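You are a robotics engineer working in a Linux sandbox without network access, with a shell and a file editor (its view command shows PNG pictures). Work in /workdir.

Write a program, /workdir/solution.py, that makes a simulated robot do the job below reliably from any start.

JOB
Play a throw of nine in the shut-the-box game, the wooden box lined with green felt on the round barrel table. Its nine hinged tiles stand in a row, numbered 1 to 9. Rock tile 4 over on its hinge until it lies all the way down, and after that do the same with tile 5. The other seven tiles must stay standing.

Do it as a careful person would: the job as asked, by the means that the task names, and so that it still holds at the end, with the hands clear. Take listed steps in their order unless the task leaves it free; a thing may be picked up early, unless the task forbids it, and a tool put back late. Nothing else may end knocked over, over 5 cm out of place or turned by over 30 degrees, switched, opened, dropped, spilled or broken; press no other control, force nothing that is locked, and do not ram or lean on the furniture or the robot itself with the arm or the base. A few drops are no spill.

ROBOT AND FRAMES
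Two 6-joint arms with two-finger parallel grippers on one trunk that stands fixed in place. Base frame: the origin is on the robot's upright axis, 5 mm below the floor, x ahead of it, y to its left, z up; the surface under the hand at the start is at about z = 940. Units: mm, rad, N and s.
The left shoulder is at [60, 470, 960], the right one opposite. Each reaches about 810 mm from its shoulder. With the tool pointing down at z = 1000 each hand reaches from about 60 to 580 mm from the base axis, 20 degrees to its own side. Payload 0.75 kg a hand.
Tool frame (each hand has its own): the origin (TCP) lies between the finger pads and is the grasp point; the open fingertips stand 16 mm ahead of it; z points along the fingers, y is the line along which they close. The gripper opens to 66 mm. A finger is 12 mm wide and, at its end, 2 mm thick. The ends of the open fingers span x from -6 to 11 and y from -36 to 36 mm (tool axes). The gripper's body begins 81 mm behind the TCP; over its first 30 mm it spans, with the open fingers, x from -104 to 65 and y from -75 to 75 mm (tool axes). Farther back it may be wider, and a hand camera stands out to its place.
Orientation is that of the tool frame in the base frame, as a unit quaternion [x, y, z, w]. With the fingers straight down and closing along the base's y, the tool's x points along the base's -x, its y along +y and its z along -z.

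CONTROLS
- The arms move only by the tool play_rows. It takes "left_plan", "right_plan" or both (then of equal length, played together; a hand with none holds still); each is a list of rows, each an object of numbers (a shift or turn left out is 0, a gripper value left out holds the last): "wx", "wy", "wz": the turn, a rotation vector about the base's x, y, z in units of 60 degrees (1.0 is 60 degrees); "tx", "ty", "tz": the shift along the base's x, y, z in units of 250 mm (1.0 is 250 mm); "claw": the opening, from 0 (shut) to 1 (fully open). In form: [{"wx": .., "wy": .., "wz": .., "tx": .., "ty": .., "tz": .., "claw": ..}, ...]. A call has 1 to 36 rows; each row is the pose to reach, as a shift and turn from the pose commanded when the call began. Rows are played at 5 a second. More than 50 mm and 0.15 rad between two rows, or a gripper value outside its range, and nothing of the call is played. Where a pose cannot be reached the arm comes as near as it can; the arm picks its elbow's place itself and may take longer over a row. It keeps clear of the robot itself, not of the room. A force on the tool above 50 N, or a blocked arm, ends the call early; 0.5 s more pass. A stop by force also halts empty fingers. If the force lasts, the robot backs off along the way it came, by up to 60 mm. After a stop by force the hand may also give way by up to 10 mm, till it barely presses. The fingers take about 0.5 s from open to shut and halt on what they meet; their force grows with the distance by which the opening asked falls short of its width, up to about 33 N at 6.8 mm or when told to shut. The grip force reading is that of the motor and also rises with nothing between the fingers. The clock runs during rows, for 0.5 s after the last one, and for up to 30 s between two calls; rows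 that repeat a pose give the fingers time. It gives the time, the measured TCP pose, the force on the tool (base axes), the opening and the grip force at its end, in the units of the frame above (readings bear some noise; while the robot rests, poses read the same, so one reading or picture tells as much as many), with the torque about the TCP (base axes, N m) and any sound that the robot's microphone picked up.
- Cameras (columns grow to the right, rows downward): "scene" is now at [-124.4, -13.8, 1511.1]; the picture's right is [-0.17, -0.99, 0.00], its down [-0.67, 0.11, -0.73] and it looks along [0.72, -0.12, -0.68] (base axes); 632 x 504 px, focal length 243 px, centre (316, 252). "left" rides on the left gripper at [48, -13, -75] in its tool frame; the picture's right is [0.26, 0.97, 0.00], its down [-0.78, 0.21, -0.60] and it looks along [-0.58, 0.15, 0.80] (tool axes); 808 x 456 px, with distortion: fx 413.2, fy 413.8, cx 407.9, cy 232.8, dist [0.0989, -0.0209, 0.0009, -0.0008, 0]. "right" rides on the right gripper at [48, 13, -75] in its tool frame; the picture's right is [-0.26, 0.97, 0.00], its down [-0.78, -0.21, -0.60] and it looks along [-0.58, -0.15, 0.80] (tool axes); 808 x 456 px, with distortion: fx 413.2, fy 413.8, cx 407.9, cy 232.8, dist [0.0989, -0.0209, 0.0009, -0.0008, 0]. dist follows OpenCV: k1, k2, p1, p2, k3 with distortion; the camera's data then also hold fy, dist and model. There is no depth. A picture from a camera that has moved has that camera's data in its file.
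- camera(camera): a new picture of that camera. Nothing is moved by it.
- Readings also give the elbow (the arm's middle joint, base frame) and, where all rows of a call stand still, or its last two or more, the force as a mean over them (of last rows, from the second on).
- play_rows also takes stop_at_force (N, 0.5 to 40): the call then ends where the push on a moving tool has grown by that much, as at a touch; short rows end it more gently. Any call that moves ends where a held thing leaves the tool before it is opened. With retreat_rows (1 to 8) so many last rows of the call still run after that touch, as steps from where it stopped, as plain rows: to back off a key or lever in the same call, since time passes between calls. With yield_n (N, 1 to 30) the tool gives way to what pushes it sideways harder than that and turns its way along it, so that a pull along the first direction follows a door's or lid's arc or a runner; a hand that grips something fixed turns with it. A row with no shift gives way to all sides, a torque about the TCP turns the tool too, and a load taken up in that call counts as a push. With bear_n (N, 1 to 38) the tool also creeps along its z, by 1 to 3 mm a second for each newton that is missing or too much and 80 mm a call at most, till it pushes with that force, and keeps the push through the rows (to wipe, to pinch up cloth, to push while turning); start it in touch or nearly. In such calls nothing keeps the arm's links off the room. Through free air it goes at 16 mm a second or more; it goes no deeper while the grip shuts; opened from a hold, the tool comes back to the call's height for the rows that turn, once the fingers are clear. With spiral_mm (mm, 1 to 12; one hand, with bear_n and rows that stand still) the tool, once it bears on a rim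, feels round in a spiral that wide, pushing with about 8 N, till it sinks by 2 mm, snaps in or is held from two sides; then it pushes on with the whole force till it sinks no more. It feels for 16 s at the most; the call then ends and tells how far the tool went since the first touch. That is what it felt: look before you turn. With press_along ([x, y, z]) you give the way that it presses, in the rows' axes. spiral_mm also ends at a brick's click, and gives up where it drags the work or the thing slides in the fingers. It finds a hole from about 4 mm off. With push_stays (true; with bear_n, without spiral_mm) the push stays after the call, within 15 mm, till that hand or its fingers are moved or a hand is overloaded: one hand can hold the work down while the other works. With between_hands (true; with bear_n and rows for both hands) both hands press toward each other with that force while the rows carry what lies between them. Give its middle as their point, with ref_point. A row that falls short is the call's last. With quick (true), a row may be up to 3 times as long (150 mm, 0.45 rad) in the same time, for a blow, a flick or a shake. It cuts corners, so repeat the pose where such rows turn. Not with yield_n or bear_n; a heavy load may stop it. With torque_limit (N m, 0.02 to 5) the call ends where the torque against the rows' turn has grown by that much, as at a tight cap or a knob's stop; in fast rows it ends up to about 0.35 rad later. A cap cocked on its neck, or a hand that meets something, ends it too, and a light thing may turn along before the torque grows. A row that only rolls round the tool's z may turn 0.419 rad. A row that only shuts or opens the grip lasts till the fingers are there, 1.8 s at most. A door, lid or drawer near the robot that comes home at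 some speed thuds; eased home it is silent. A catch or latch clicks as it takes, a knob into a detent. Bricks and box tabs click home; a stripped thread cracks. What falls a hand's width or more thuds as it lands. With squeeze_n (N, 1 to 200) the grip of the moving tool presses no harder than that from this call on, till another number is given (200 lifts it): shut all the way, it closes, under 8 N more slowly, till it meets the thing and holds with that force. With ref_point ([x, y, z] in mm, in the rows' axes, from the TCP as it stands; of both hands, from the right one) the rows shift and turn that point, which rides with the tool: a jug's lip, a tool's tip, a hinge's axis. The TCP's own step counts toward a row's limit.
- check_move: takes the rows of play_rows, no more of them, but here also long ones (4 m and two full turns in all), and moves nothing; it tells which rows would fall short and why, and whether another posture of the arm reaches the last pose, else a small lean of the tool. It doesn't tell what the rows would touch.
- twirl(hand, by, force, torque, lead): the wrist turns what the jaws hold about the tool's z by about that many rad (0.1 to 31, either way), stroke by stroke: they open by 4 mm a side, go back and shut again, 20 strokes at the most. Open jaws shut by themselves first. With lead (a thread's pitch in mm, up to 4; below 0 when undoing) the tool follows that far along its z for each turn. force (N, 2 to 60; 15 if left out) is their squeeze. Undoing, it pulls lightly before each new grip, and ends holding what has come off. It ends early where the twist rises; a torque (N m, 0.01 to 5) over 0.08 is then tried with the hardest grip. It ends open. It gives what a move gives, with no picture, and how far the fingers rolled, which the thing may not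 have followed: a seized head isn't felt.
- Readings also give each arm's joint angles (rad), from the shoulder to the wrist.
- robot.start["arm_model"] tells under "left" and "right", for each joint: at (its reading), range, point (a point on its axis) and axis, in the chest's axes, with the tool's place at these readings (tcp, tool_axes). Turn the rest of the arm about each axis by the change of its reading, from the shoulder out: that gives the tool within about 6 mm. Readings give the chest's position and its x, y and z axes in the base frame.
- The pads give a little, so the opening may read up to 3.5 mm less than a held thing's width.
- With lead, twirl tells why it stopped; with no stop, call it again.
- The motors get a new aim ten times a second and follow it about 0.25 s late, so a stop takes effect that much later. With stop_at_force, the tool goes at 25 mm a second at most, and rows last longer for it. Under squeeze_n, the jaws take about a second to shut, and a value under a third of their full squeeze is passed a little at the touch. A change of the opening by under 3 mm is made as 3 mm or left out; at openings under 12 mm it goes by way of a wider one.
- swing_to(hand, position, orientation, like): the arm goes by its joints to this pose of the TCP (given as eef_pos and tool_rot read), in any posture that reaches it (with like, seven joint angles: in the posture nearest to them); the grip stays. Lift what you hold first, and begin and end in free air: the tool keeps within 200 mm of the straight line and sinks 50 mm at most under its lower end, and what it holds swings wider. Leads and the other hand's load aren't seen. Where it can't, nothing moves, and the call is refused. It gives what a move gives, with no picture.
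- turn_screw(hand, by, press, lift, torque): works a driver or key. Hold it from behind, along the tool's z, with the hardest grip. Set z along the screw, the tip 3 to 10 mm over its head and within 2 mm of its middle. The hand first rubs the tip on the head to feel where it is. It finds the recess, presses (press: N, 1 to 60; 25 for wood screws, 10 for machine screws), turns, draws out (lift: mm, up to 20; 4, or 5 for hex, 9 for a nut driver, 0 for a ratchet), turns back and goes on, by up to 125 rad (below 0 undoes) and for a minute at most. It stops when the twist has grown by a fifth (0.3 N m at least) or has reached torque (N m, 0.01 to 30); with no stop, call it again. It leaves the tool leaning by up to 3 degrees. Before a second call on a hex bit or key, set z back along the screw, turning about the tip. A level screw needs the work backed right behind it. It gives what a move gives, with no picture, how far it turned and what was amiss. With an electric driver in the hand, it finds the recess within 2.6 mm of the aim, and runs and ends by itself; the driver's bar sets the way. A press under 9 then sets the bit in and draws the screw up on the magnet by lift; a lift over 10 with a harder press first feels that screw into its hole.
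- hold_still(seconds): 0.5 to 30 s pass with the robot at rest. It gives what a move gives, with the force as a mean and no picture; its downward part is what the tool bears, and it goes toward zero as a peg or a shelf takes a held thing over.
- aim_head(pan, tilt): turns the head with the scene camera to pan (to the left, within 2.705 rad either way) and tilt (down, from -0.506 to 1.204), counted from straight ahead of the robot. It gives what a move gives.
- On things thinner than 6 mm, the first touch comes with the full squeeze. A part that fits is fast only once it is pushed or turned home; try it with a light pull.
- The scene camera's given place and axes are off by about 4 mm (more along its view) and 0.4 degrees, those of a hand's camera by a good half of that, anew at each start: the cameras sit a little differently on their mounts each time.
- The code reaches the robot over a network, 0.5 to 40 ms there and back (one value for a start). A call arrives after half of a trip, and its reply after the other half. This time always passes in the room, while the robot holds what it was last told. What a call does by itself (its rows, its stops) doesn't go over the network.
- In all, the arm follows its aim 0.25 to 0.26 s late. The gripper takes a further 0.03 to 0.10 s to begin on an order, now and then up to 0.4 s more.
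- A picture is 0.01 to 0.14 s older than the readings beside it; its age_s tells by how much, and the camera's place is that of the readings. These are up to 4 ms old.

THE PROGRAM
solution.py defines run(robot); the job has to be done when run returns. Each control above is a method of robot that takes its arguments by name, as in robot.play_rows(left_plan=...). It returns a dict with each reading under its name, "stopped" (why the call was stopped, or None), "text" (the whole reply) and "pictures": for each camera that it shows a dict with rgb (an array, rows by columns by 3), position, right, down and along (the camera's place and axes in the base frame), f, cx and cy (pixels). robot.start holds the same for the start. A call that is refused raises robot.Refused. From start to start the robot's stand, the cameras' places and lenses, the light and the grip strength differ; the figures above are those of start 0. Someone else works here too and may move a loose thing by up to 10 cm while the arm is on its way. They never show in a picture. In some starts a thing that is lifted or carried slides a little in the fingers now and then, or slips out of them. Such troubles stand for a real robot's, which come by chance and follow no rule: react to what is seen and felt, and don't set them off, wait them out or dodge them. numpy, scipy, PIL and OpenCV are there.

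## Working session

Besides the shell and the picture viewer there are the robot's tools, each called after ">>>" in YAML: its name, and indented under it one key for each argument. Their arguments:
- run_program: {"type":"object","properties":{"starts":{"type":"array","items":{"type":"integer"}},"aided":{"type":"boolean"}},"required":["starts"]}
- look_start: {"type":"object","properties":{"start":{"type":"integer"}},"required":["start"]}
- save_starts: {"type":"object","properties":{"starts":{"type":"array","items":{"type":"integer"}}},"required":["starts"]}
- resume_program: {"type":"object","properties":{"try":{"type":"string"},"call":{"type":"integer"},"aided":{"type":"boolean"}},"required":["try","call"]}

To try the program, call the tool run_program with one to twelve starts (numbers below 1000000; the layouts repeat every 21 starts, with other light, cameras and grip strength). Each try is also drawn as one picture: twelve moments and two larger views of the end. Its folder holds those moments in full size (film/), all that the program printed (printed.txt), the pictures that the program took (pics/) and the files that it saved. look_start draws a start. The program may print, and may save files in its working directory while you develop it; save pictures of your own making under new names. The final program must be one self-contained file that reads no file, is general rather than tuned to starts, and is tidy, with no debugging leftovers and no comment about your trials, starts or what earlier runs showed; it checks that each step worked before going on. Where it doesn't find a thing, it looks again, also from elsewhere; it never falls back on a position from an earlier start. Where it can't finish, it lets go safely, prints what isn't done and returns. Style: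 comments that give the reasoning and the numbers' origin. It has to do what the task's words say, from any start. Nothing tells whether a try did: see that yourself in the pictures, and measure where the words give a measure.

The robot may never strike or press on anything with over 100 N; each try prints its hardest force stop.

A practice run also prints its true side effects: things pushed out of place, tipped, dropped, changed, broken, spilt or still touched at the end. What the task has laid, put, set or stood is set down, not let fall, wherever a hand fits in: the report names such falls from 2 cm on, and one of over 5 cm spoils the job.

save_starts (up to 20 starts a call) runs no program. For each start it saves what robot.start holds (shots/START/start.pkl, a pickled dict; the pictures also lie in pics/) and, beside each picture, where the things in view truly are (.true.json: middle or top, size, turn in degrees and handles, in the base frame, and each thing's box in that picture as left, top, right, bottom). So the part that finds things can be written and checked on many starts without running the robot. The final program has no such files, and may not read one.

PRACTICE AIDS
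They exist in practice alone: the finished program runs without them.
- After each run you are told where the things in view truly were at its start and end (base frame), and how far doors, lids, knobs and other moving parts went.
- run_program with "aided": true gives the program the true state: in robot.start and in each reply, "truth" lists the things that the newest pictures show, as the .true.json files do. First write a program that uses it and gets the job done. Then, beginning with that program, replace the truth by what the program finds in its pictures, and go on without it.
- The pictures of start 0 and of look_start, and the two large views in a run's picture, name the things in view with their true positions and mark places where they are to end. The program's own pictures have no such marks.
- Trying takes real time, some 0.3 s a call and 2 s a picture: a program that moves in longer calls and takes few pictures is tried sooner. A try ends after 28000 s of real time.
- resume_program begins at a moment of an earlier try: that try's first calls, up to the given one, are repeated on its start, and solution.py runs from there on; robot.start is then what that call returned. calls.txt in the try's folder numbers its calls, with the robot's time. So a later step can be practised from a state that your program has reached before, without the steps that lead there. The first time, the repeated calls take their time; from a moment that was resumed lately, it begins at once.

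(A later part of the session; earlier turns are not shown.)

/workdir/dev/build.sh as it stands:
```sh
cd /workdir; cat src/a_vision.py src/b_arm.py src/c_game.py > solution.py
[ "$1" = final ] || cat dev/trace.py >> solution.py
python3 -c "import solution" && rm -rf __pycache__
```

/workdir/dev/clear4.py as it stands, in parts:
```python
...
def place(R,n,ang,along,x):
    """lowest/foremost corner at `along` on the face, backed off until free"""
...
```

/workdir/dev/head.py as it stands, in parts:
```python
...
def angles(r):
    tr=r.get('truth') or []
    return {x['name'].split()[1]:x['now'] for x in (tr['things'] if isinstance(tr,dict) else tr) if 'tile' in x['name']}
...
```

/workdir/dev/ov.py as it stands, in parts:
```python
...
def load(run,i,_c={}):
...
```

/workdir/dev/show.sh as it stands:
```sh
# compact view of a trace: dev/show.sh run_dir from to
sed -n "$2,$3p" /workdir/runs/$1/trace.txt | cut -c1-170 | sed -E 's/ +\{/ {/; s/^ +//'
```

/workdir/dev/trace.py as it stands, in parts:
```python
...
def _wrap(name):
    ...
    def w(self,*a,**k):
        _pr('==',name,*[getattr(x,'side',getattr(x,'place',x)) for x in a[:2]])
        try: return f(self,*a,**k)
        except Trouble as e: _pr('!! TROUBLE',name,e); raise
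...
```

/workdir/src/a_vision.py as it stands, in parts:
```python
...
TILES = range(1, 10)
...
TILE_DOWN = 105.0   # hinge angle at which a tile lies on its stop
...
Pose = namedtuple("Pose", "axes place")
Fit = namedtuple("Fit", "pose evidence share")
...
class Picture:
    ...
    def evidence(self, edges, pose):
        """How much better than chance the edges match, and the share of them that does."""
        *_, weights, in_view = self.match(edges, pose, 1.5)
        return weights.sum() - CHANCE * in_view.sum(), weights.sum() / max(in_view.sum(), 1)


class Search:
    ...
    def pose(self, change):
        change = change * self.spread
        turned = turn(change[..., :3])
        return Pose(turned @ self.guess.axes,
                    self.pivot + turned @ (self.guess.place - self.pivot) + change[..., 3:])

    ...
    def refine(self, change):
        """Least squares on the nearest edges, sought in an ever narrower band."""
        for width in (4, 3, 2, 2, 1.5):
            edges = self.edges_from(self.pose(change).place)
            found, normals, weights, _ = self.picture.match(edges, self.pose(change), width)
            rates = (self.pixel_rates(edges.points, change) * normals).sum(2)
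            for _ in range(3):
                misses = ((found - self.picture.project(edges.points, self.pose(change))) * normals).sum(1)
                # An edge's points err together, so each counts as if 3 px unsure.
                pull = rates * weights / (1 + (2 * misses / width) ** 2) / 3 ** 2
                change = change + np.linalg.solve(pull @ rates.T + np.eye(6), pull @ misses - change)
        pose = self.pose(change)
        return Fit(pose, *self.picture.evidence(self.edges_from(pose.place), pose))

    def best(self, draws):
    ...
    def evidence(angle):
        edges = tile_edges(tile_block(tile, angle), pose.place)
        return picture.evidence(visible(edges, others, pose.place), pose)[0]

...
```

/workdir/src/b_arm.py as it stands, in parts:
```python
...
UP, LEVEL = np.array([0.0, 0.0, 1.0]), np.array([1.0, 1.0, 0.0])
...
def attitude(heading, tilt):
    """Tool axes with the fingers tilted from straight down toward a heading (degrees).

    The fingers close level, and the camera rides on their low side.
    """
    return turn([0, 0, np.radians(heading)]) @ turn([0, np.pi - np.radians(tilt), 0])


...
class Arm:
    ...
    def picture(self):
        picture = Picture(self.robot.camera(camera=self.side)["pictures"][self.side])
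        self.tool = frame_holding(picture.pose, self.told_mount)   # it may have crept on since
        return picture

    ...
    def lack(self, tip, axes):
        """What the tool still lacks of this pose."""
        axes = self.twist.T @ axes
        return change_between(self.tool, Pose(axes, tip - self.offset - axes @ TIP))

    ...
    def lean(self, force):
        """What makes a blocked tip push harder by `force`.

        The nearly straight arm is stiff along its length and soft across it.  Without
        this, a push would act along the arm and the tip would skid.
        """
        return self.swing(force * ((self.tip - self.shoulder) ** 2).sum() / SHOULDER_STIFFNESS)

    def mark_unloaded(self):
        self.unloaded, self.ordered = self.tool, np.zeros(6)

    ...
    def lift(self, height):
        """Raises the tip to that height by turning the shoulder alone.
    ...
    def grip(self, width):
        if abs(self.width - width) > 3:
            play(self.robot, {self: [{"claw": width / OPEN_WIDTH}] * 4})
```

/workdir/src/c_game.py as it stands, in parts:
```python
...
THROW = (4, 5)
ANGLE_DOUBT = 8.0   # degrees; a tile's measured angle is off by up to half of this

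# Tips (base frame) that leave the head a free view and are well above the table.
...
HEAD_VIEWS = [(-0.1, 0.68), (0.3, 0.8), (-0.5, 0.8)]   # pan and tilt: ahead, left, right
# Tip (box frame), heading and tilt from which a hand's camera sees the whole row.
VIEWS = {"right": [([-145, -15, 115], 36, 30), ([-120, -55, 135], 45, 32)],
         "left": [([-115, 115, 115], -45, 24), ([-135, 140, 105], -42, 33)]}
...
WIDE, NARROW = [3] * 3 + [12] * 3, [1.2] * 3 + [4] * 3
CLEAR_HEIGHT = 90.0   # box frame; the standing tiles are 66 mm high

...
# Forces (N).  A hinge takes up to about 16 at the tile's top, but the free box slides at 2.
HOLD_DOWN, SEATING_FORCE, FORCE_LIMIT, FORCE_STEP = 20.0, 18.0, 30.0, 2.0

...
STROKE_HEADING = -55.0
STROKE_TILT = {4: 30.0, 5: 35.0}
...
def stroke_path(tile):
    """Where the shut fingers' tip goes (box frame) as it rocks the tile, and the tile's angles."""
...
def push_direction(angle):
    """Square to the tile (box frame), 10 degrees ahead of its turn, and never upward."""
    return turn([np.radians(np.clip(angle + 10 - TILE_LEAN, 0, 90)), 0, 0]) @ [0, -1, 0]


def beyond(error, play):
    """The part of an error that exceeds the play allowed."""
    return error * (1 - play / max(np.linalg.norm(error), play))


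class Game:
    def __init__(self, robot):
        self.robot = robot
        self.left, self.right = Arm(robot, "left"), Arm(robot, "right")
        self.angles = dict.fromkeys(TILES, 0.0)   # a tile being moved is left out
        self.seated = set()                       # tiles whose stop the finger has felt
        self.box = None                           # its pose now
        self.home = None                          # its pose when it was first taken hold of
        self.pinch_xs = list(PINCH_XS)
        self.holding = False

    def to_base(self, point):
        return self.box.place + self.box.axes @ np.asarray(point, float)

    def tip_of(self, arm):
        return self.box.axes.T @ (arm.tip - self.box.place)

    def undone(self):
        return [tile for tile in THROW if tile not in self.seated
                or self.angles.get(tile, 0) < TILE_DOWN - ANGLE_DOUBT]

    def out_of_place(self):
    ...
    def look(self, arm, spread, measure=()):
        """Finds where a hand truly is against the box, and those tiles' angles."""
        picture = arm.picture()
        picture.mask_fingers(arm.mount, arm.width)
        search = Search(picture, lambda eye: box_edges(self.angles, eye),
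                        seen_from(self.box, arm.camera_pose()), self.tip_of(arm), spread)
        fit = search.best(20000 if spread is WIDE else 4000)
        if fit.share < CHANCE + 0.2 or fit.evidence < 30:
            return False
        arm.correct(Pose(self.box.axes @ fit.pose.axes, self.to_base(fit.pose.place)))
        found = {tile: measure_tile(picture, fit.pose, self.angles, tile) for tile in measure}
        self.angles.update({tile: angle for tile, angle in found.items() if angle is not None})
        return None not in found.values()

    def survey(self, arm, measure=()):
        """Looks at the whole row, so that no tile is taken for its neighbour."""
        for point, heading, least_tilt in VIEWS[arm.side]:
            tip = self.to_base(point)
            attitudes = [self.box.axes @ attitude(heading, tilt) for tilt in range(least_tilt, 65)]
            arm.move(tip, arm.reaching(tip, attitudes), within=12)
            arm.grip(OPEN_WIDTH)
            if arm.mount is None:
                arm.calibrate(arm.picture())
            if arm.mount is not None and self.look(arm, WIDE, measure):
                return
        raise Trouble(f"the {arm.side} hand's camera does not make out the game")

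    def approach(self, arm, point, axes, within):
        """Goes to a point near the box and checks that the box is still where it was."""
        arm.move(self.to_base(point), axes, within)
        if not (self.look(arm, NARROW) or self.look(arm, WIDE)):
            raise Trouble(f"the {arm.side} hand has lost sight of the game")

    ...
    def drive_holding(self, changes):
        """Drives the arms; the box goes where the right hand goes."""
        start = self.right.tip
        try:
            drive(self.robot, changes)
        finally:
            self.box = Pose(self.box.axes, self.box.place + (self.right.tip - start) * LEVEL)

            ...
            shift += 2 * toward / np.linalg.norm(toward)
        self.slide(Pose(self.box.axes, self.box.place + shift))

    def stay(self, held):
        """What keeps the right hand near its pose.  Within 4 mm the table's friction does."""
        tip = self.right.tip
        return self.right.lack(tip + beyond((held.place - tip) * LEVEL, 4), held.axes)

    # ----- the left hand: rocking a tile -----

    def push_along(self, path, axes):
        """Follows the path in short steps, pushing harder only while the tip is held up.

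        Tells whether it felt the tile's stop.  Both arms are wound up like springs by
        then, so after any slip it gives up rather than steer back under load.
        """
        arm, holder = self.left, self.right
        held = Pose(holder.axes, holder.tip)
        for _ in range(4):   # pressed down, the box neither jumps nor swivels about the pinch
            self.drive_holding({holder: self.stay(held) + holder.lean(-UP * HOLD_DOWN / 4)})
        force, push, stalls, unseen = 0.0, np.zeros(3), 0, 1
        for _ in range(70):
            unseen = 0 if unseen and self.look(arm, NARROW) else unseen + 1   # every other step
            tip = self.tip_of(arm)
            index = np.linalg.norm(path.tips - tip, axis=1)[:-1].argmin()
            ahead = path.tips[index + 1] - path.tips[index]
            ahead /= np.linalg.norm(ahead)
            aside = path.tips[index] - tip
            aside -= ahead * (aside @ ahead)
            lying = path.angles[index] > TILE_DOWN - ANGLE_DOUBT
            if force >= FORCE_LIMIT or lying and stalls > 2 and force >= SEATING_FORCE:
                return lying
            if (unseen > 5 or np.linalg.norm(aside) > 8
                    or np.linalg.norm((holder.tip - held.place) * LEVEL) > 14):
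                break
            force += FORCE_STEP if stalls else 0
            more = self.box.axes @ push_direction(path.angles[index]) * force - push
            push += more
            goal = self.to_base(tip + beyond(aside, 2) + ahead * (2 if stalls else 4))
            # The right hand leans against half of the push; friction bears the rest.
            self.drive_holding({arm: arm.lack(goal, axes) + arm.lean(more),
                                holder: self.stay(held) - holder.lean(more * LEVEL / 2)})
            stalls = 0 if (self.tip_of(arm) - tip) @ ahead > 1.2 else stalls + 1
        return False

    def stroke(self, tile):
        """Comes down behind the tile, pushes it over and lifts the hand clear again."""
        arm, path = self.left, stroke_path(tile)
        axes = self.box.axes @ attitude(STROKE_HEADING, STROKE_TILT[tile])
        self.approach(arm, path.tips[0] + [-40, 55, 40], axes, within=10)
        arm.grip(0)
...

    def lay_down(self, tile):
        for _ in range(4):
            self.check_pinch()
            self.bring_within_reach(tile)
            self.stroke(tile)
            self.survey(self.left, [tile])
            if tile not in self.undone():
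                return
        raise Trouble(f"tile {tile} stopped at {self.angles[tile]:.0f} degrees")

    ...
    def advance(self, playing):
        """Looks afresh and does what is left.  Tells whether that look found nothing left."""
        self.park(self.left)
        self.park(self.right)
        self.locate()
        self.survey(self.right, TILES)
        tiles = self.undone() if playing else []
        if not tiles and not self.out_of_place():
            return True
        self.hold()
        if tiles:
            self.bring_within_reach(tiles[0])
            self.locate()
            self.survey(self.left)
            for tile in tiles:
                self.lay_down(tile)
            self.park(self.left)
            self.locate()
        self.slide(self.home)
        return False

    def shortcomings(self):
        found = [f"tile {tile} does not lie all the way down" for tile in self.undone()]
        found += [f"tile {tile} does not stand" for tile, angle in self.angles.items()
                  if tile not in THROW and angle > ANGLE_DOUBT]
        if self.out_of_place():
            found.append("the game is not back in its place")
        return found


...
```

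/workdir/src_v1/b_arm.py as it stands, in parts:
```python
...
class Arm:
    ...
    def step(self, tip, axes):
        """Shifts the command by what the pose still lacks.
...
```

```bash
cd /workdir; python3 - <<'EOF'
def rep(s,a,b):
    assert s.count(a)==1,a
    return s.replace(a,b)
v=open('src/a_vision.py').read()
v=rep(v,'''        return Fit(pose, *self.picture.evidence(self.edges_from(pose.place), pose))
''','''        evidence, share = self.picture.evidence(self.edges_from(pose.place), pose)
        # Of two poses that match alike, the one nearer to the guess is the likelier.
        return Fit(pose, evidence - change @ change, share)
''')
open('src/a_vision.py','w').write(v)
s=open('src/c_game.py').read()
s=rep(s,"ANGLE_DOUBT = 8.0   # degrees; a tile's measured angle is off by up to half of this\n","ANGLE_DOUBT = 3.5   # degrees by which a tile's measured angle may be off\n")
a=s.index("# Tip (box frame), heading and tilt from"); b=s.index("CLEAR_HEIGHT =")
s=s[:a]+'''# A hand camera's views, each as tip (box frame), heading and tilt: of the whole row, so
# that no tile is taken for its neighbour, and into the gap that tiles 4 and 5 leave.
RIGHT_ROW_VIEWS = [([-145, -15, 115], 36, 30), ([-120, -55, 135], 45, 32)]
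LEFT_ROW_VIEWS = [([-120, 160, 105], -52, 28), ([-135, 140, 115], -42, 30)]
LEFT_GAP_VIEWS = [([-42, 155, 100], -55, 33), ([-70, 140, 110], -50, 28)]
# How far a hand may be off (degrees, mm) after a long move, a short one, and a mere step.
WIDE, NARROW, TIGHT = [3] * 3 + [12] * 3, [1.2] * 3 + [4] * 3, [0.4] * 3 + [1.2] * 3
'''+s[b:]
s=rep(s,"20.0, 18.0, 30.0, 2.0","20.0, 12.0, 26.0, 2.0")
s=rep(s,"        self.seated = set()                       # tiles whose stop the finger has felt\n","")
s=rep(s,'''        return [tile for tile in THROW if tile not in self.seated
                or self.angles.get(tile, 0) < TILE_DOWN - ANGLE_DOUBT]
''','''        return [tile for tile in THROW if self.angles.get(tile) != TILE_DOWN]
''')
s=rep(s,'''        self.angles.update({tile: angle for tile, angle in found.items() if angle is not None})
''','''        self.angles.update({tile: settled(angle) for tile, angle in found.items() if angle is not None})
''')
s=rep(s,'''def beyond(''','''def settled(angle):
    """A tile that measures next to one of its stops rests on it."""
    return next((stop for stop in (0.0, TILE_DOWN) if abs(angle - stop) <= ANGLE_DOUBT), angle)


def beyond(''')
s=rep(s,'''    def survey(self, arm, measure=()):
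        """Looks at the whole row, so that no tile is taken for its neighbour."""
        for point, heading, least_tilt in VIEWS[arm.side]:
''','''    def survey(self, arm, views, measure=()):
        """Looks from one view after the other, till one shows the box and those tiles."""
        for point, heading, least_tilt in views:
''')
a=s.index("    def push_along"); b=s.index("    def lay_down")
s=s[:a]+'''    def push_along(self, path, axes):
        """Follows the path in short steps, pushing harder only while the tip is held up.

        It ends when more force no longer moves a lying tile.  Both arms are wound up like
        springs meanwhile, so it also ends after any slip, rather than steer back under load.
        """
        arm, holder = self.left, self.right
        held = Pose(holder.axes, holder.tip)
        force, push, stalls, blind_steps = 0.0, np.zeros(3), 0, 0
        for _ in range(70):
            tip = self.tip_of(arm)
            index = np.linalg.norm(path.tips - tip, axis=1)[:-1].argmin()
            ahead = path.tips[index + 1] - path.tips[index]
            ahead /= np.linalg.norm(ahead)
            aside = path.tips[index] - tip
            aside -= ahead * (aside @ ahead)
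            seated = path.angles[index] > TILE_DOWN - 12 and stalls > 2 and force >= SEATING_FORCE
            slipped = np.linalg.norm(aside) > 8 or np.linalg.norm((holder.tip - held.place)[:2]) > 12
            if seated or slipped or force >= FORCE_LIMIT or blind_steps > 5:
                return
            force += FORCE_STEP if stalls else 0
            more = self.box.axes @ push_direction(path.angles[index]) * force - push
            push += more
            goal = self.to_base(tip + beyond(aside, 2) + ahead * (2 if stalls else 4))
            # The right hand leans against half of the push; friction bears the rest.
            self.drive_holding({arm: arm.lack(goal, axes) + arm.lean(more),
                                holder: self.stay(held) - holder.lean(more * LEVEL / 2)})
            stalls = 0 if (self.tip_of(arm) - tip) @ ahead > 1.2 else stalls + 1
            # The load bends the arm by millimetres, so look again after every other step.
            blind_steps = 0 if blind_steps and self.look(arm, TIGHT) else blind_steps + 1

    def stroke(self, tile):
        """Comes down behind the tile, pushes it over and lifts the hand clear again."""
        arm, path = self.left, stroke_path(tile)
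        axes = self.box.axes @ attitude(STROKE_HEADING, STROKE_TILT[tile])
        self.approach(arm, path.tips[0] + [-40, 55, 40], axes, within=10)
        arm.grip(0)
        self.approach(arm, path.tips[0] + [-14, 22, 10], axes, within=5)
        self.press_box_down()
        self.approach(arm, path.tips[0], axes, within=3)
        self.angles.pop(tile, None)
        arm.mark_unloaded()
        self.push_along(path, axes)
        # Both arms ease off together, or one would shove the box against the other.
        self.drive_holding({each: -each.strain for each in (self.left, self.right)})
        arm.lift(self.box.place[2] + CLEAR_HEIGHT)

'''+s[b:]
s=rep(s,'''    # ----- the left hand''','''    def press_box_down(self):
        """Pressed onto the table, the box neither jumps nor swivels about the pinch."""
        arm = self.right
        held = Pose(arm.axes, arm.tip)
        arm.mark_unloaded()
        for _ in range(4):
            self.drive_holding({arm: self.stay(held) + arm.lean(-UP * HOLD_DOWN / 4)})

    # ----- the left hand''')
s=rep(s,"self.survey(self.left, [tile])","self.survey(self.left, LEFT_GAP_VIEWS, [tile])")
s=rep(s,"self.survey(self.left)","self.survey(self.left, LEFT_ROW_VIEWS)")
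s=rep(s,"self.survey(self.right, TILES)","self.survey(self.right, RIGHT_ROW_VIEWS, TILES)")
s=rep(s,"angle > ANGLE_DOUBT]","angle > 2 * ANGLE_DOUBT]")
open('src/c_game.py','w').write(s)
t=open('dev/trace.py').read()
t=t.replace("for x in a[:2]]","for x in a[:1]]")
open('dev/trace.py','w').write(t)
EOF
sh dev/build.sh; rm -f trace.txt
```

```text
(no output)
```

>>> run_program:
  starts: [0,5,7,13,14,18]
  aided: true

```text
start 0: the program ran to its end; ended at 207 s after 184 calls; force stops 0; side effects: none; picture: runs/015_start0/film.png
truly, at the start (base frame, mm): number four tile middle [567.0, -62.0, 982.0], turned to -0.0 degrees (shut 0.0, open 105.0); number five tile middle [600.0, -65.0, 982.0], turned to -0.0 degrees (shut 0.0, open 105.0); number one tile middle [465.0, -53.0, 982.0], turned to -0.0 degrees (shut 0.0, open 105.0); number two tile middle [499.0, -56.0, 982.0], turned to -0.0 degrees (shut 0.0, open 105.0); number three tile middle [533.0, -59.0, 982.0], turned to -0.0 degrees (shut 0.0, open 105.0); die middle [550.0, -179.0, 956.0], turned -160.0 degrees; cork coaster middle [434.0, 204.0, 942.0], turned 175.0 degrees; dice game middle [594.0, -132.0, 955.0], turned -5.0 degrees; number six tile middle [634.0, -69.0, 982.0], turned to -0.0 degrees (shut 0.0, open 105.0); die middle [641.0, -167.0, 956.0], turned -120.0 degrees; number seven tile middle [668.0, -72.0, 982.0], turned to -0.0 degrees (shut 0.0, open 105.0)
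truly, at the end (base frame, mm): number four tile middle [563.0, -89.0, 964.0], turned to 105.0 degrees (shut 0.0, open 105.0); number five tile middle [597.0, -92.0, 964.0], turned to 105.0 degrees (shut 0.0, open 105.0); cork coaster middle [434.0, 204.0, 942.0], turned 175.0 degrees; die middle [551.0, -178.0, 956.0], turned -159.0 degrees; number one tile middle [464.0, -54.0, 982.0], turned to -0.0 degrees (shut 0.0, open 105.0); number two tile middle [498.0, -56.0, 982.0], turned to -0.0 degrees (shut 0.0, open 105.0)
truly, parts that move: number four tile turns from 0 (shut) to 105 (open) degrees: -0 at the start, -0 to 105 on the way, 105 at the end; number five tile turns from 0 (shut) to 105 (open) degrees: -0 at the start, -0 to 105 on the way, 105 at the end; number one tile turns from 0 (shut) to 105 (open) degrees: -0 at the start, -0 to -0 on the way, -0 at the end; number two tile turns from 0 (shut) to 105 (open) degrees: -0 at the start, -0 to -0 on the way, -0 at the end; number three tile turns from 0 (shut) to 105 (open) degrees: -0 at the start, -0 to -0 on the way, -0 at the end; number six tile turns from 0 (shut) to 105 (open) degrees: -0 at the start, -0 to -0 on the way, -0 at the end; number seven tile turns from 0 (shut) to 105 (open) degrees: -0 at the start, -0 to -0 on the way, -0 at the end; number eight tile turns from 0 (shut) to 105 (open) degrees: -0 at the start, -0 to -0 on the way, -0 at the end
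Done: tiles 4 and 5 lie down and the others stand.

start 5: the program ran to its end; ended at 205 s after 179 calls; force stops 0; side effects: none; picture: runs/015_start5/film.png
truly, at the start (base frame, mm): number four tile middle [494.0, 15.0, 971.0], turned to -0.0 degrees (shut 0.0, open 105.0); number five tile middle [528.0, 13.0, 971.0], turned to -0.0 degrees (shut 0.0, open 105.0); number one tile middle [392.0, 22.0, 971.0], turned to -0.0 degrees (shut 0.0, open 105.0); number two tile middle [426.0, 20.0, 971.0], turned to -0.0 degrees (shut 0.0, open 105.0); number three tile middle [460.0, 17.0, 971.0], turned to -0.0 degrees (shut 0.0, open 105.0); cork coaster middle [354.0, 277.0, 931.0], turned 176.0 degrees; die middle [480.0, -101.0, 946.0], turned -159.0 degrees; dice game middle [523.0, -54.0, 945.0], turned -4.0 degrees; number six tile middle [561.0, 11.0, 971.0], turned to -0.0 degrees (shut 0.0, open 105.0); die middle [571.0, -87.0, 946.0], turned -119.0 degrees; number seven tile middle [595.0, 9.0, 971.0], turned to -0.0 degrees (shut 0.0, open 105.0); number eight tile middle [629.0, 7.0, 971.0], turned to -0.0 degrees (shut 0.0, open 105.0); table menu middle [597.0, 312.0, 1008.0], turned -154.0 degrees; number nine tile middle [663.0, 4.0, 971.0], turned to -0.0 degrees (shut 0.0, open 105.0)
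truly, at the end (base frame, mm): number four tile middle [490.0, -16.0, 953.0], turned to 105.0 degrees (shut 0.0, open 105.0); number five tile middle [524.0, -18.0, 953.0], turned to 105.0 degrees (shut 0.0, open 105.0); cork coaster middle [354.0, 277.0, 931.0], turned 176.0 degrees; table menu middle [597.0, 312.0, 1008.0], turned -154.0 degrees; die middle [479.0, -103.0, 946.0], turned -158.0 degrees; number one tile middle [390.0, 19.0, 971.0], turned to -0.0 degrees (shut 0.0, open 105.0); number two tile middle [424.0, 17.0, 971.0], turned to -0.0 degrees (shut 0.0, open 105.0); number three tile middle [458.0, 15.0, 971.0], turned to -0.0 degrees (shut 0.0, open 105.0)
truly, parts that move: number four tile turns from 0 (shut) to 105 (open) degrees: -0 at the start, -0 to 105 on the way, 105 at the end; number five tile turns from 0 (shut) to 105 (open) degrees: -0 at the start, -0 to 105 on the way, 105 at the end; number one tile turns from 0 (shut) to 105 (open) degrees: -0 at the start, -0 to -0 on the way, -0 at the end; number two tile turns from 0 (shut) to 105 (open) degrees: -0 at the start, -0 to -0 on the way, -0 at the end; number three tile turns from 0 (shut) to 105 (open) degrees: -0 at the start, -0 to -0 on the way, -0 at the end; number six tile turns from 0 (shut) to 105 (open) degrees: -0 at the start, -0 to -0 on the way, -0 at the end; number seven tile turns from 0 (shut) to 105 (open) degrees: -0 at the start, -0 to -0 on the way, -0 at the end; number eight tile turns from 0 (shut) to 105 (open) degrees: -0 at the start, -0 to -0 on the way, -0 at the end
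Done: tiles 4 and 5 lie down and the others stand.

start 7: the program ran to its end; ended at 204 s after 176 calls; force stops 0; side effects: none; picture: runs/015_start7/film.png
truly, at the start (base frame, mm): number four tile middle [593.0, 23.0, 985.0], turned to -0.0 degrees (shut 0.0, open 105.0); number five tile middle [627.0, 25.0, 985.0], turned to -0.0 degrees (shut 0.0, open 105.0); number one tile middle [492.0, 16.0, 985.0], turned to -0.0 degrees (shut 0.0, open 105.0); cork coaster middle [421.0, 265.0, 944.0], turned -176.0 degrees; number two tile middle [526.0, 18.0, 985.0], turned to -0.0 degrees (shut 0.0, open 105.0); number three tile middle [559.0, 21.0, 985.0], turned to -0.0 degrees (shut 0.0, open 105.0); die middle [595.0, -94.0, 959.0], turned -151.0 degrees; dice game middle [632.0, -42.0, 958.0], turned 4.0 degrees; number six tile middle [661.0, 27.0, 985.0], turned to -0.0 degrees (shut 0.0, open 105.0)
truly, at the end (base frame, mm): number four tile middle [597.0, -6.0, 967.0], turned to 105.0 degrees (shut 0.0, open 105.0); number five tile middle [631.0, -3.0, 967.0], turned to 105.0 degrees (shut 0.0, open 105.0); cork coaster middle [421.0, 265.0, 944.0], turned -176.0 degrees; table menu middle [657.0, 331.0, 1021.0], turned -146.0 degrees
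truly, parts that move: number four tile turns from 0 (shut) to 105 (open) degrees: -0 at the start, -0 to 105 on the way, 105 at the end; number five tile turns from 0 (shut) to 105 (open) degrees: -0 at the start, -0 to 105 on the way, 105 at the end; number one tile turns from 0 (shut) to 105 (open) degrees: -0 at the start, -0 to -0 on the way, -0 at the end; number two tile turns from 0 (shut) to 105 (open) degrees: -0 at the start, -0 to -0 on the way, -0 at the end; number three tile turns from 0 (shut) to 105 (open) degrees: -0 at the start, -0 to -0 on the way, -0 at the end; number six tile turns from 0 (shut) to 105 (open) degrees: -0 at the start, -0 to -0 on the way, -0 at the end; number seven tile turns from 0 (shut) to 105 (open) degrees: -0 at the start, -0 to -0 on the way, -0 at the end; number eight tile turns from 0 (shut) to 105 (open) degrees: -0 at the start, -0 to -0 on the way, -0 at the end
Done: tiles 4 and 5 lie down and the others stand.

start 13: the program ran to its end; ended at 216 s after 185 calls; force stops 0; side effects: none; picture: runs/015_start13/film.png
truly, at the start (base frame, mm): number four tile middle [563.0, -43.0, 968.0], turned to -0.0 degrees (shut 0.0, open 105.0); number five tile middle [597.0, -46.0, 968.0], turned to -0.0 degrees (shut 0.0, open 105.0); number one tile middle [462.0, -31.0, 968.0], turned to -0.0 degrees (shut 0.0, open 105.0); number two tile middle [496.0, -35.0, 968.0], turned to -0.0 degrees (shut 0.0, open 105.0); cork coaster middle [436.0, 226.0, 928.0], turned 174.0 degrees; number three tile middle [529.0, -39.0, 968.0], turned to -0.0 degrees (shut 0.0, open 105.0); die middle [545.0, -158.0, 942.0], turned -161.0 degrees; dice game middle [590.0, -113.0, 941.0], turned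 -6.0 degrees; number six tile middle [631.0, -50.0, 968.0], turned to -0.0 degrees (shut 0.0, open 105.0); die middle [636.0, -148.0, 942.0], turned -121.0 degrees; number seven tile middle [665.0, -54.0, 968.0], turned to -0.0 degrees (shut 0.0, open 105.0)
truly, at the end (base frame, mm): number four tile middle [550.0, -61.0, 950.0], turned to 105.0 degrees (shut 0.0, open 105.0); number five tile middle [584.0, -65.0, 950.0], turned to 105.0 degrees (shut 0.0, open 105.0); cork coaster middle [436.0, 226.0, 928.0], turned 174.0 degrees; die middle [534.0, -149.0, 942.0], turned -162.0 degrees; number one tile middle [452.0, -22.0, 968.0], turned to -0.0 degrees (shut 0.0, open 105.0); number two tile middle [485.0, -26.0, 968.0], turned to -0.0 degrees (shut 0.0, open 105.0); dice game middle [579.0, -104.0, 941.0], turned -7.0 degrees
truly, parts that move: number four tile turns from 0 (shut) to 105 (open) degrees: -0 at the start, -0 to 105 on the way, 105 at the end; number five tile turns from 0 (shut) to 105 (open) degrees: -0 at the start, -0 to 105 on the way, 105 at the end; number one tile turns from 0 (shut) to 105 (open) degrees: -0 at the start, -0 to -0 on the way, -0 at the end; number two tile turns from 0 (shut) to 105 (open) degrees: -0 at the start, -0 to -0 on the way, -0 at the end; number three tile turns from 0 (shut) to 105 (open) degrees: -0 at the start, -0 to -0 on the way, -0 at the end; number six tile turns from 0 (shut) to 105 (open) degrees: -0 at the start, -0 to -0 on the way, -0 at the end; number seven tile turns from 0 (shut) to 105 (open) degrees: -0 at the start, -0 to -0 on the way, -0 at the end; number eight tile turns from 0 (shut) to 105 (open) degrees: -0 at the start, -0 to -0 on the way, -0 at the end
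Done: tiles 4 and 5 lie down and the others stand.

start 14: the program ran to its end; ended at 189 s after 167 calls; force stops 0; side effects: none; picture: runs/015_start14/film.png
truly, at the start (base frame, mm): number four tile middle [514.0, 61.0, 970.0], turned to -0.0 degrees (shut 0.0, open 105.0); number five tile middle [548.0, 64.0, 970.0], turned to -0.0 degrees (shut 0.0, open 105.0); number one tile middle [413.0, 52.0, 970.0], turned to -0.0 degrees (shut 0.0, open 105.0); number two tile middle [447.0, 55.0, 970.0], turned to -0.0 degrees (shut 0.0, open 105.0); cork coaster middle [337.0, 299.0, 930.0], turned -175.0 degrees; number three tile middle [480.0, 58.0, 970.0], turned to -0.0 degrees (shut 0.0, open 105.0); die middle [519.0, -56.0, 944.0], turned -150.0 degrees; dice game middle [554.0, -2.0, 943.0], turned 5.0 degrees; number six tile middle [582.0, 67.0, 970.0], turned to -0.0 degrees (shut 0.0, open 105.0); die middle [607.0, -28.0, 944.0], turned -110.0 degrees; number seven tile middle [616.0, 70.0, 970.0], turned to -0.0 degrees (shut 0.0, open 105.0); number eight tile middle [650.0, 73.0, 970.0], turned to -0.0 degrees (shut 0.0, open 105.0); table menu middle [571.0, 370.0, 1006.0], turned -145.0 degrees
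truly, at the end (base frame, mm): number four tile middle [518.0, 30.0, 952.0], turned to 105.0 degrees (shut 0.0, open 105.0); number five tile middle [552.0, 33.0, 952.0], turned to 105.0 degrees (shut 0.0, open 105.0); cork coaster middle [337.0, 299.0, 930.0], turned -175.0 degrees; table menu middle [571.0, 370.0, 1006.0], turned -145.0 degrees; number one tile middle [414.0, 50.0, 970.0], turned to -0.0 degrees (shut 0.0, open 105.0); number two tile middle [448.0, 53.0, 970.0], turned to -0.0 degrees (shut 0.0, open 105.0); number three tile middle [482.0, 55.0, 970.0], turned to -0.0 degrees (shut 0.0, open 105.0)
truly, parts that move: number four tile turns from 0 (shut) to 105 (open) degrees: -0 at the start, -0 to 105 on the way, 105 at the end; number five tile turns from 0 (shut) to 105 (open) degrees: -0 at the start, -0 to 105 on the way, 105 at the end; number one tile turns from 0 (shut) to 105 (open) degrees: -0 at the start, -0 to -0 on the way, -0 at the end; number two tile turns from 0 (shut) to 105 (open) degrees: -0 at the start, -0 to -0 on the way, -0 at the end; number three tile turns from 0 (shut) to 105 (open) degrees: -0 at the start, -0 to -0 on the way, -0 at the end; number six tile turns from 0 (shut) to 105 (open) degrees: -0 at the start, -0 to -0 on the way, -0 at the end; number seven tile turns from 0 (shut) to 105 (open) degrees: -0 at the start, -0 to -0 on the way, -0 at the end; number eight tile turns from 0 (shut) to 105 (open) degrees: -0 at the start, -0 to -0 on the way, -0 at the end
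Done: tiles 4 and 5 lie down and the others stand.

start 18: the program ran to its end; ended at 243 s after 205 calls; force stops 1, the hardest at 50 N; side effects: none; picture: runs/015_start18/film.png
truly, at the start (base frame, mm): number four tile middle [529.0, -49.0, 985.0], turned to -0.0 degrees (shut 0.0, open 105.0); number five tile middle [563.0, -52.0, 985.0], turned to -0.0 degrees (shut 0.0, open 105.0); number one tile middle [427.0, -39.0, 985.0], turned to -0.0 degrees (shut 0.0, open 105.0); number two tile middle [461.0, -42.0, 985.0], turned to -0.0 degrees (shut 0.0, open 105.0); cork coaster middle [398.0, 218.0, 945.0], turned 174.0 degrees; die middle [512.0, -165.0, 960.0], turned -161.0 degrees; number three tile middle [495.0, -45.0, 985.0], turned to -0.0 degrees (shut 0.0, open 105.0); dice game middle [556.0, -119.0, 959.0], turned -6.0 degrees; die middle [603.0, -154.0, 960.0], turned -121.0 degrees; number six tile middle [597.0, -55.0, 985.0], turned to -0.0 degrees (shut 0.0, open 105.0); number seven tile middle [631.0, -59.0, 985.0], turned to -0.0 degrees (shut 0.0, open 105.0); number eight tile middle [664.0, -62.0, 985.0], turned to -0.0 degrees (shut 0.0, open 105.0); table menu middle [642.0, 245.0, 1022.0], turned -156.0 degrees; number nine tile middle [698.0, -65.0, 985.0], turned to -0.0 degrees (shut 0.0, open 105.0)
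truly, at the end (base frame, mm): number four tile middle [527.0, -80.0, 967.0], turned to 105.0 degrees (shut 0.0, open 105.0); number five tile middle [561.0, -83.0, 968.0], turned to 103.1 degrees (shut 0.0, open 105.0); cork coaster middle [398.0, 218.0, 945.0], turned 174.0 degrees; die middle [510.0, -163.0, 960.0], turned -164.0 degrees; number one tile middle [428.0, -42.0, 985.0], turned to -0.0 degrees (shut 0.0, open 105.0); number two tile middle [462.0, -46.0, 985.0], turned to -0.0 degrees (shut 0.0, open 105.0)
truly, parts that move: number four tile turns from 0 (shut) to 105 (open) degrees: -0 at the start, -0 to 105 on the way, 105 at the end; number five tile turns from 0 (shut) to 105 (open) degrees: -0 at the start, -0 to 103.1 on the way, 103.1 at the end; number one tile turns from 0 (shut) to 105 (open) degrees: -0 at the start, -0 to -0 on the way, -0 at the end; number two tile turns from 0 (shut) to 105 (open) degrees: -0 at the start, -0 to -0 on the way, -0 at the end; number three tile turns from 0 (shut) to 105 (open) degrees: -0 at the start, -0 to -0 on the way, -0 at the end; number six tile turns from 0 (shut) to 105 (open) degrees: -0 at the start, -0 to -0 on the way, -0 at the end; number seven tile turns from 0 (shut) to 105 (open) degrees: -0 at the start, -0 to -0 on the way, -0 at the end; number eight tile turns from 0 (shut) to 105 (open) degrees: -0 at the start, -0 to -0 on the way, -0 at the end
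Starting over: stopped in row 1 (right hand): the force on the tool passed its limit at 50 N (the readings are from after the stop) (hand on the other arm); the commanded pose is now the measured one
Starting over: stopped in row 4 (right hand): the held thing left the tool; the commanded pose is now the measured one
Done: tiles 4 and 5 lie down and the others stand.
```

```bash
cd /workdir; python3 dev/sum.py 015
```

```text
# 015_start0 | Done: tiles 4 and 5 lie down and the others stand.
    stroke 4 @37 steps 32 Fmax [32. 35.] x -34..-30 zmax 56 end [-34.  21.  28.] minsh 0.55 fails 0 {4: 105.0} 504 -30 955 y-5 -> 505 -30 955 y-5
    stroke 5 @104 steps 33 Fmax [36. 41.] x -6..3 zmax 57 end [-1. 21. 28.] minsh 0.56 fails 0 {4: 105.0, 5: 105.0} 505 -30 955 y-5 -> 508 -28 955 y-5
    surveys r0.77 l0.68 l0.71{4: 105.0} l0.69{5: 105.0} r0.76{4: 105.0, 5: 105.0} | find 0.61 0.55 0.53 0.56 0.60
# 015_start13 | Done: tiles 4 and 5 lie down and the others stand.
    stroke 4 @39 steps 33 Fmax [34. 38.] x -34..-31 zmax 55 end [-33.  22.  29.] minsh 0.51 fails 0 {4: 105.0} 527 -33 941 y-9 -> 529 -32 941 y-8
    stroke 5 @112 steps 29 Fmax [34. 38.] x -3..2 zmax 53 end [-1. 23. 28.] minsh 0.54 fails 0 {4: 105.0, 5: 105.0} 524 -25 941 y-10 -> 526 -24 941 y-10
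    surveys r0.77 l0.68 l0.75{4: 105.0} l0.71{5: 105.0} r0.75{4: 105.0, 5: 105.0} | find 0.47 0.46 0.50 0.48 0.51
# 015_start14 | Done: tiles 4 and 5 lie down and the others stand.
    stroke 4 @27 steps 31 Fmax [38. 47.] x -37..-29 zmax 56 end [-31.  25.  29.] minsh 0.54 fails 0 {4: 105.0} 554 -3 943 y5 -> 556 -3 943 y5
    stroke 5 @93 steps 33 Fmax [40. 44.] x -5..1 zmax 56 end [-2. 22. 28.] minsh 0.56 fails 0 {4: 105.0, 5: 105.0} 556 -3 943 y5 -> 560 -1 943 y6
    surveys r0.80 l0.68 l0.68{4: 105.0} l0.65{5: 105.0} r0.79{4: 105.0, 5: 105.0} | find 0.58 0.53 0.52 0.54 0.58
# 015_start18 | Starting over: stopped in row 1 (right hand): the force on the tool passed its limit at 50 N (the readings are from after the stop) (hand on the other arm); the commanded pose is now the measured one / Starting over: stopped in row 4 (right hand): the held thing left the tool; the commanded pose is 
    stroke 4 @36 steps 35 Fmax [35. 41.] x -34..-29 zmax 56 end [-32.  22.  30.] minsh 0.55 fails 0 {4: 105.0} 489 -41 959 y-5 -> 489 -42 959 y-5
    stroke 5 @108 steps 34 Fmax [43. 41.] x -38..3 zmax 56 end [-2. 24. 33.] minsh 0.57 fails 0 {4: 105.0, 5: 103.1} 489 -42 959 y-5 -> 486 -37 959 y-4
    surveys r0.76 l0.67 l0.71{4: 105.0} r0.73{4: 105.0, 5: 105.0} r0.71{4: 105.0, 5: 105.0} | find 0.61 0.57 0.57 0.63 0.57 0.62
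# 015_start5 | Done: tiles 4 and 5 lie down and the others stand.
    stroke 4 @33 steps 33 Fmax [36. 34.] x -35..-29 zmax 55 end [-34.  24.  29.] minsh 0.55 fails 0 {4: 105.0} 514 -43 945 y-4 -> 519 -41 945 y-4
    stroke 5 @106 steps 32 Fmax [39. 33.] x -4..2 zmax 56 end [-2. 22. 30.] minsh 0.53 fails 0 {4: 105.0, 5: 105.0} 516 -36 945 y-5 -> 522 -35 945 y-4
    surveys r0.77 l0.65 l0.70{4: 105.0} l0.69{5: 105.0} r0.76{4: 105.0, 5: 105.0} | find 0.54 0.50 0.50 0.52 0.52
# 015_start7 | Done: tiles 4 and 5 lie down and the others stand.
    stroke 4 @34 steps 31 Fmax [36. 38.] x -36..-30 zmax 55 end [-32.  23.  28.] minsh 0.53 fails 0 {4: 105.0} 563 21 958 y4 -> 569 25 958 y5
    stroke 5 @100 steps 32 Fmax [34. 39.] x -4..1 zmax 54 end [-2. 22. 28.] minsh 0.57 fails 0 {4: 105.0, 5: 105.0} 569 25 958 y5 -> 577 30 958 y5
    surveys r0.81 l0.73 l0.75{4: 105.0} l0.71{5: 105.0} r0.78{4: 105.0, 5: 105.0} | find 0.61 0.55 0.53 0.54 0.61
```

```bash
cd /workdir; f(){ sh dev/show.sh $1 $2 $3 | sed -E 's/4: 105.0, //; s/ OK ev[0-9]+//; s/ \{\} / /' | cut -c1-150; echo; }; f 015_start18 152 222; ls runs/015_start18/film; ls runs/015_start18/pics | grep png | tail -24 | tr '\n' ' '
```

```text
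142 l d[-5 -4 -2] tip[1.9 52.3 51.8] F[6 20 9] | r d[-2 2 0] F[11 -5 36] {5: 50.1}(495 -46 959 y-5)
LOOK 38 l sh0.57 doff[0.1 -0.1 0.3] tw[2 -2 -2] tip[2.1 52.1 51.5] {5: 50.2}(495 -46 959 y-5)
144 l d[-5 -4 -3] tip[2.2 50.6 51.1] F[-3 29 4] | r d[-2 2 0] F[13 -6 35] {5: 52.9}(494 -46 959 y-5)
145 l d[-3 -3 1] tip[2.2 50.3 51.1] F[-2 31 4] | r d[-1 1 -0] F[16 -3 37] {5: 53.0}(494 -46 959 y-5)
LOOK 39 l sh0.58 doff[0.0 0.3 0.0] tw[2 -2 -2] tip[2.0 50.4 50.9] {5: 53.0}(494 -46 959 y-5)
147 l d[-5 -4 -2] tip[2.0 49.1 50.3] F[2 30 5] | r d[-2 2 0] F[11 -12 32] {5: 55.2}(494 -46 959 y-5)
148 l d[-3 -3 1] tip[1.6 47.2 49.4] F[-2 37 1] | r d[-1 1 -0] F[1 -22 25] {5: 58.3}(494 -46 959 y-5)
LOOK 40 l sh0.57 doff[-0.1 0.2 0.0] tw[2 -2 -2] tip[1.7 47.4 49.4] {5: 58.3}(494 -46 959 y-5)
150 l d[-1 -3 -3] tip[1.9 44.7 47.7] F[-2 35 2] | r d[-0 0 -0] F[7 -18 28] {5: 63.2}(494 -46 959 y-5)
151 l d[-2 -3 -2] tip[-0.3 41.6 44.8] F[-3 36 3] | r d[-0 0 -0] F[-4 -27 22] {5: 69.4}(492 -45 959 y-5)
LOOK 41 l sh0.57 doff[0.2 0.0 0.2] tw[2 -2 -2] tip[2.2 41.5 44.7] {5: 69.4}(492 -45 959 y-5)
153 l d[-1 -3 -3] tip[2.4 39.3 42.8] F[17 19 17] | r d[1 -1 -0] F[3 -17 27] {5: 75.1}(492 -46 959 y-5)
154 l d[-1 -2 -3] tip[2.4 38.6 41.8] F[15 21 18] | r d[1 -1 -0] F[5 -15 28] {5: 77.3}(492 -46 959 y-5)
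LOOK 42 l sh0.61 doff[-0.3 -0.8 -0.8] tw[2 -2 -2] tip[2.1 38.1 40.8] {5: 77.3}(492 -46 959 y-5)
156 l d[-3 -4 -6] tip[2.0 35.4 38.3] F[-6 42 7] | r d[0 -0 -0] F[5 -14 29] {5: 84.4}(492 -46 959 y-5)
157 l d[-0 -2 -4] tip[2.3 34.7 37.4] F[-2 38 11] | r d[1 -1 -0] F[13 -4 38] {5: 86.6}(492 -46 959 y-5)
LOOK 43 l sh0.62 doff[0.2 0.2 -0.2] tw[2 -2 -2] tip[2.3 34.7 37.1] {5: 86.6}(492 -46 959 y-5)
159 l d[-3 -4 -6] tip[-1.9 23.6 33.0] F[9 22 14] | r d[0 -0 0] F[11 -4 37] {5: 99.4}(492 -45 959 y-5)
160 l d[10 9 -7] tip[-37.8 -12.6 12.2] F[11 -14 4] | r d[3 -3 -0] F[-0 -2 0] stopped in row 1 (right hand): the force on the tool passed its limit at 
!! TROUBLE stroke stopped in row 1 (right hand): the force on the tool passed its limit at 50 N (the readings are from after the stop) (hand on the ot
== park left
161 l d[-1 2 86] tip[-29.3 -20.4 36.4] F[-3 3 -30] {5: 103.1}(486 -34 959 y-4)
162 l d[-2 3 62] tip[-25.9 -21.2 58.9] F[3 -4 3] stopped in row 4 (right hand): the held thing left the tool; the commanded pose is now the measured o
!! TROUBLE park stopped in row 4 (right hand): the held thing left the tool; the commanded pose is now the measured one
== park left
163 l d[-2 3 40] tip[-24.2 -19.3 75.1] F[3 -2 -7] {5: 103.1}(487 -27 959 y-5)
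164 l d[-2 2 24] tip[-24.4 -18.4 105.4] F[-1 4 -9] {5: 103.1}(487 -27 959 y-5)
165 l d[-200 448 95] tip[-277.6 409.2 230.0] F[3 -2 -7] {5: 103.1}(487 -27 959 y-5)
== park right
166 r d[0 0 0] tip[-9.3 -89.7 51.1] w36 F[-2 -2 1] {5: 103.1}(487 -27 959 y-5)
167 r d[-4 -3 47] tip[-9.5 -91.4 76.2] F[1 -1 -10] {5: 103.1}(487 -27 959 y-5)
168 r d[-3 -2 23] tip[-11.6 -92.6 98.3] F[0 -2 -10] {5: 103.1}(487 -27 959 y-5)
169 r d[-206 -271 102] tip[-197.7 -385.9 223.0] F[1 2 -9] {5: 103.1}(487 -27 959 y-5)
FIND [505.8 -22.7 937.2] -5.0 ev97 sh0.63 {5: 103.1}(487 -27 959 y-5)
== survey right
172 r d[102 375 -115] tip[-148.2 -19.4 114.7] F[-10 -19 -8] {5: 103.1}(487 -27 959 y-5)
173 r d[0 0 0] tip[-148.6 -18.9 114.5] w66 F[3 8 5] {5: 103.1}(487 -27 959 y-5)
LOOK 44 r sh0.73 doff[17.6 6.6 -6.9] tw[1 1 -0] tip[-131.0 -12.2 107.7] {5: 105.0} {4: 105.0, 5: 103.1}(487 -27 959 y-5)
== hold
175 r d[67 -89 -23] tip[-58.8 -93.9 88.8] F[-11 -14 -6] {5: 103.1}(487 -27 959 y-5)
LOOK 45 r sh0.81 doff[-0.9 -1.2 -2.2] tw[1 1 -0] tip[-59.8 -95.1 86.5] {5: 103.1}(487 -27 959 y-5)
177 r d[28 -2 -37] tip[-30.7 -94.7 54.4] F[2 3 8] {5: 103.1}(487 -27 959 y-5)
178 r d[-1 -0 -4] tip[-31.6 -93.9 48.4] F[-3 -2 3] {5: 103.1}(487 -27 959 y-5)
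LOOK 46 r sh0.77 doff[-0.1 -0.3 0.3] tw[0 1 -0] tip[-31.4 -94.0 48.8] {5: 103.1}(487 -27 959 y-5)
180 r d[0 0 0] tip[-31.6 -94.3 47.4] w36 F[4 6 6] {5: 103.1}(487 -27 959 y-5)
181 r d[14 -2 -33] tip[-16.6 -94.3 17.4] F[2 4 7] {5: 103.1}(487 -27 959 y-5)
182 r d[-0 -1 -3] tip[-17.1 -95.4 13.9] F[2 5 7] {5: 103.1}(487 -27 959 y-5)
183 r d[0 0 0] tip[-16.7 -95.3 14.0] w10 F[3 2 6] {5: 103.1}(487 -28 959 y-5)
FIND [504.5 -25.2 938.3] -5.2 ev88 sh0.57 {5: 103.1}(487 -28 959 y-5)
== slide [ 576.6 -118.6  938.2]
186 r d[10 -13 -2] tip[-8.3 -97.6 12.7] F[8 16 13] {5: 103.1}(492 -32 959 y-4)
187 r d[14 -21 -2] tip[1.2 -112.1 12.4] F[10 17 15] {5: 103.1}(507 -54 959 y-4)
188 r d[9 -14 -1] tip[-6.7 -104.8 12.3] F[11 19 17] {5: 103.1}(516 -66 959 y-5)
189 r d[11 -14 -1] tip[-2.6 -106.4 12.3] F[6 12 16] {5: 103.1}(528 -81 959 y-5)
190 r d[10 -13 -1] tip[-4.6 -103.5 12.2] F[10 17 18] {5: 103.1}(537 -93 959 y-5)
191 r d[10 -15 -1] tip[-3.8 -106.7 12.2] F[6 12 16] {5: 103.1}(548 -108 959 y-5)
192 r d[10 -13 -1] tip[-4.8 -105.5 11.9] F[4 10 18] {5: 103.1}(558 -121 959 y-5)
193 r d[0 1 -1] tip[-15.4 -92.9 11.9] F[-15 -4 6] {5: 103.1}(558 -121 959 y-5)
194 r d[0 1 -1] tip[-15.3 -92.8 11.9] F[-16 -6 7] {5: 103.1}(558 -121 959 y-5)
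195 r d[-4 8 11] tip[-15.3 -92.9 11.9] F[6 7 11] {5: 103.1}(558 -122 959 y-5)
== park left
== park right
196 r d[0 0 0] tip[-15.7 -92.5 11.8] w36 F[-2 -0 0] {5: 103.1}(558 -122 959 y-5)
197 r d[-2 -1 86] tip[-13.3 -94.4 69.6] F[0 -1 -10] {5: 103.1}(558 -122 959 y-5)
198 r d[-4 -2 29] tip[-15.6 -94.5 99.5] F[0 -1 -9] {5: 103.1}(558 -122 959 y-5)
199 r d[-271 -187 100] tip[-276.3 -304.6 224.5] F[7 5 5] {5: 103.1}(558 -122 959 y-5)
FIND [ 578.1 -119.4  937.8] -5.3 ev88 sh0.62 {5: 103.1}(558 -122 959 y-5)
== survey right
202 r d[169 280 -117] tip[-149.1 -20.3 113.1] F[-7 -8 -4] {5: 103.1}(558 -122 959 y-5)
203 r d[0 0 0] tip[-148.6 -20.5 113.3] w66 F[1 0 0] {5: 103.1}(558 -122 959 y-5)
LOOK 47 r sh0.71 doff[19.3 4.2 -3.1] tw[0 1 0] tip[-129.6 -16.3 110.1] {5: 105.0} {4: 105.0, 5: 103.1}(558 -122 959 y-5)

00_0s.png
01_14s.png
02_30s.png
03_46s.png
04_65s.png
05_86s.png
06_105s.png
07_131s.png
08_155s.png
09_183s.png
10_210s.png
11_243s.png
130_left.png 134_left.png 137_left.png 140_left.png 144_left.png 147_left.png 150_left.png 153_left.png 157_left.png 160_left.png 163_left.png 167_left.png 170_left.png 173_left.png 176_left.png 180_left.png 183_left.png 198_scene.png 201_right.png 204_right.png 207_right.png 214_scene.png 231_scene.png 234_right.png 
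```

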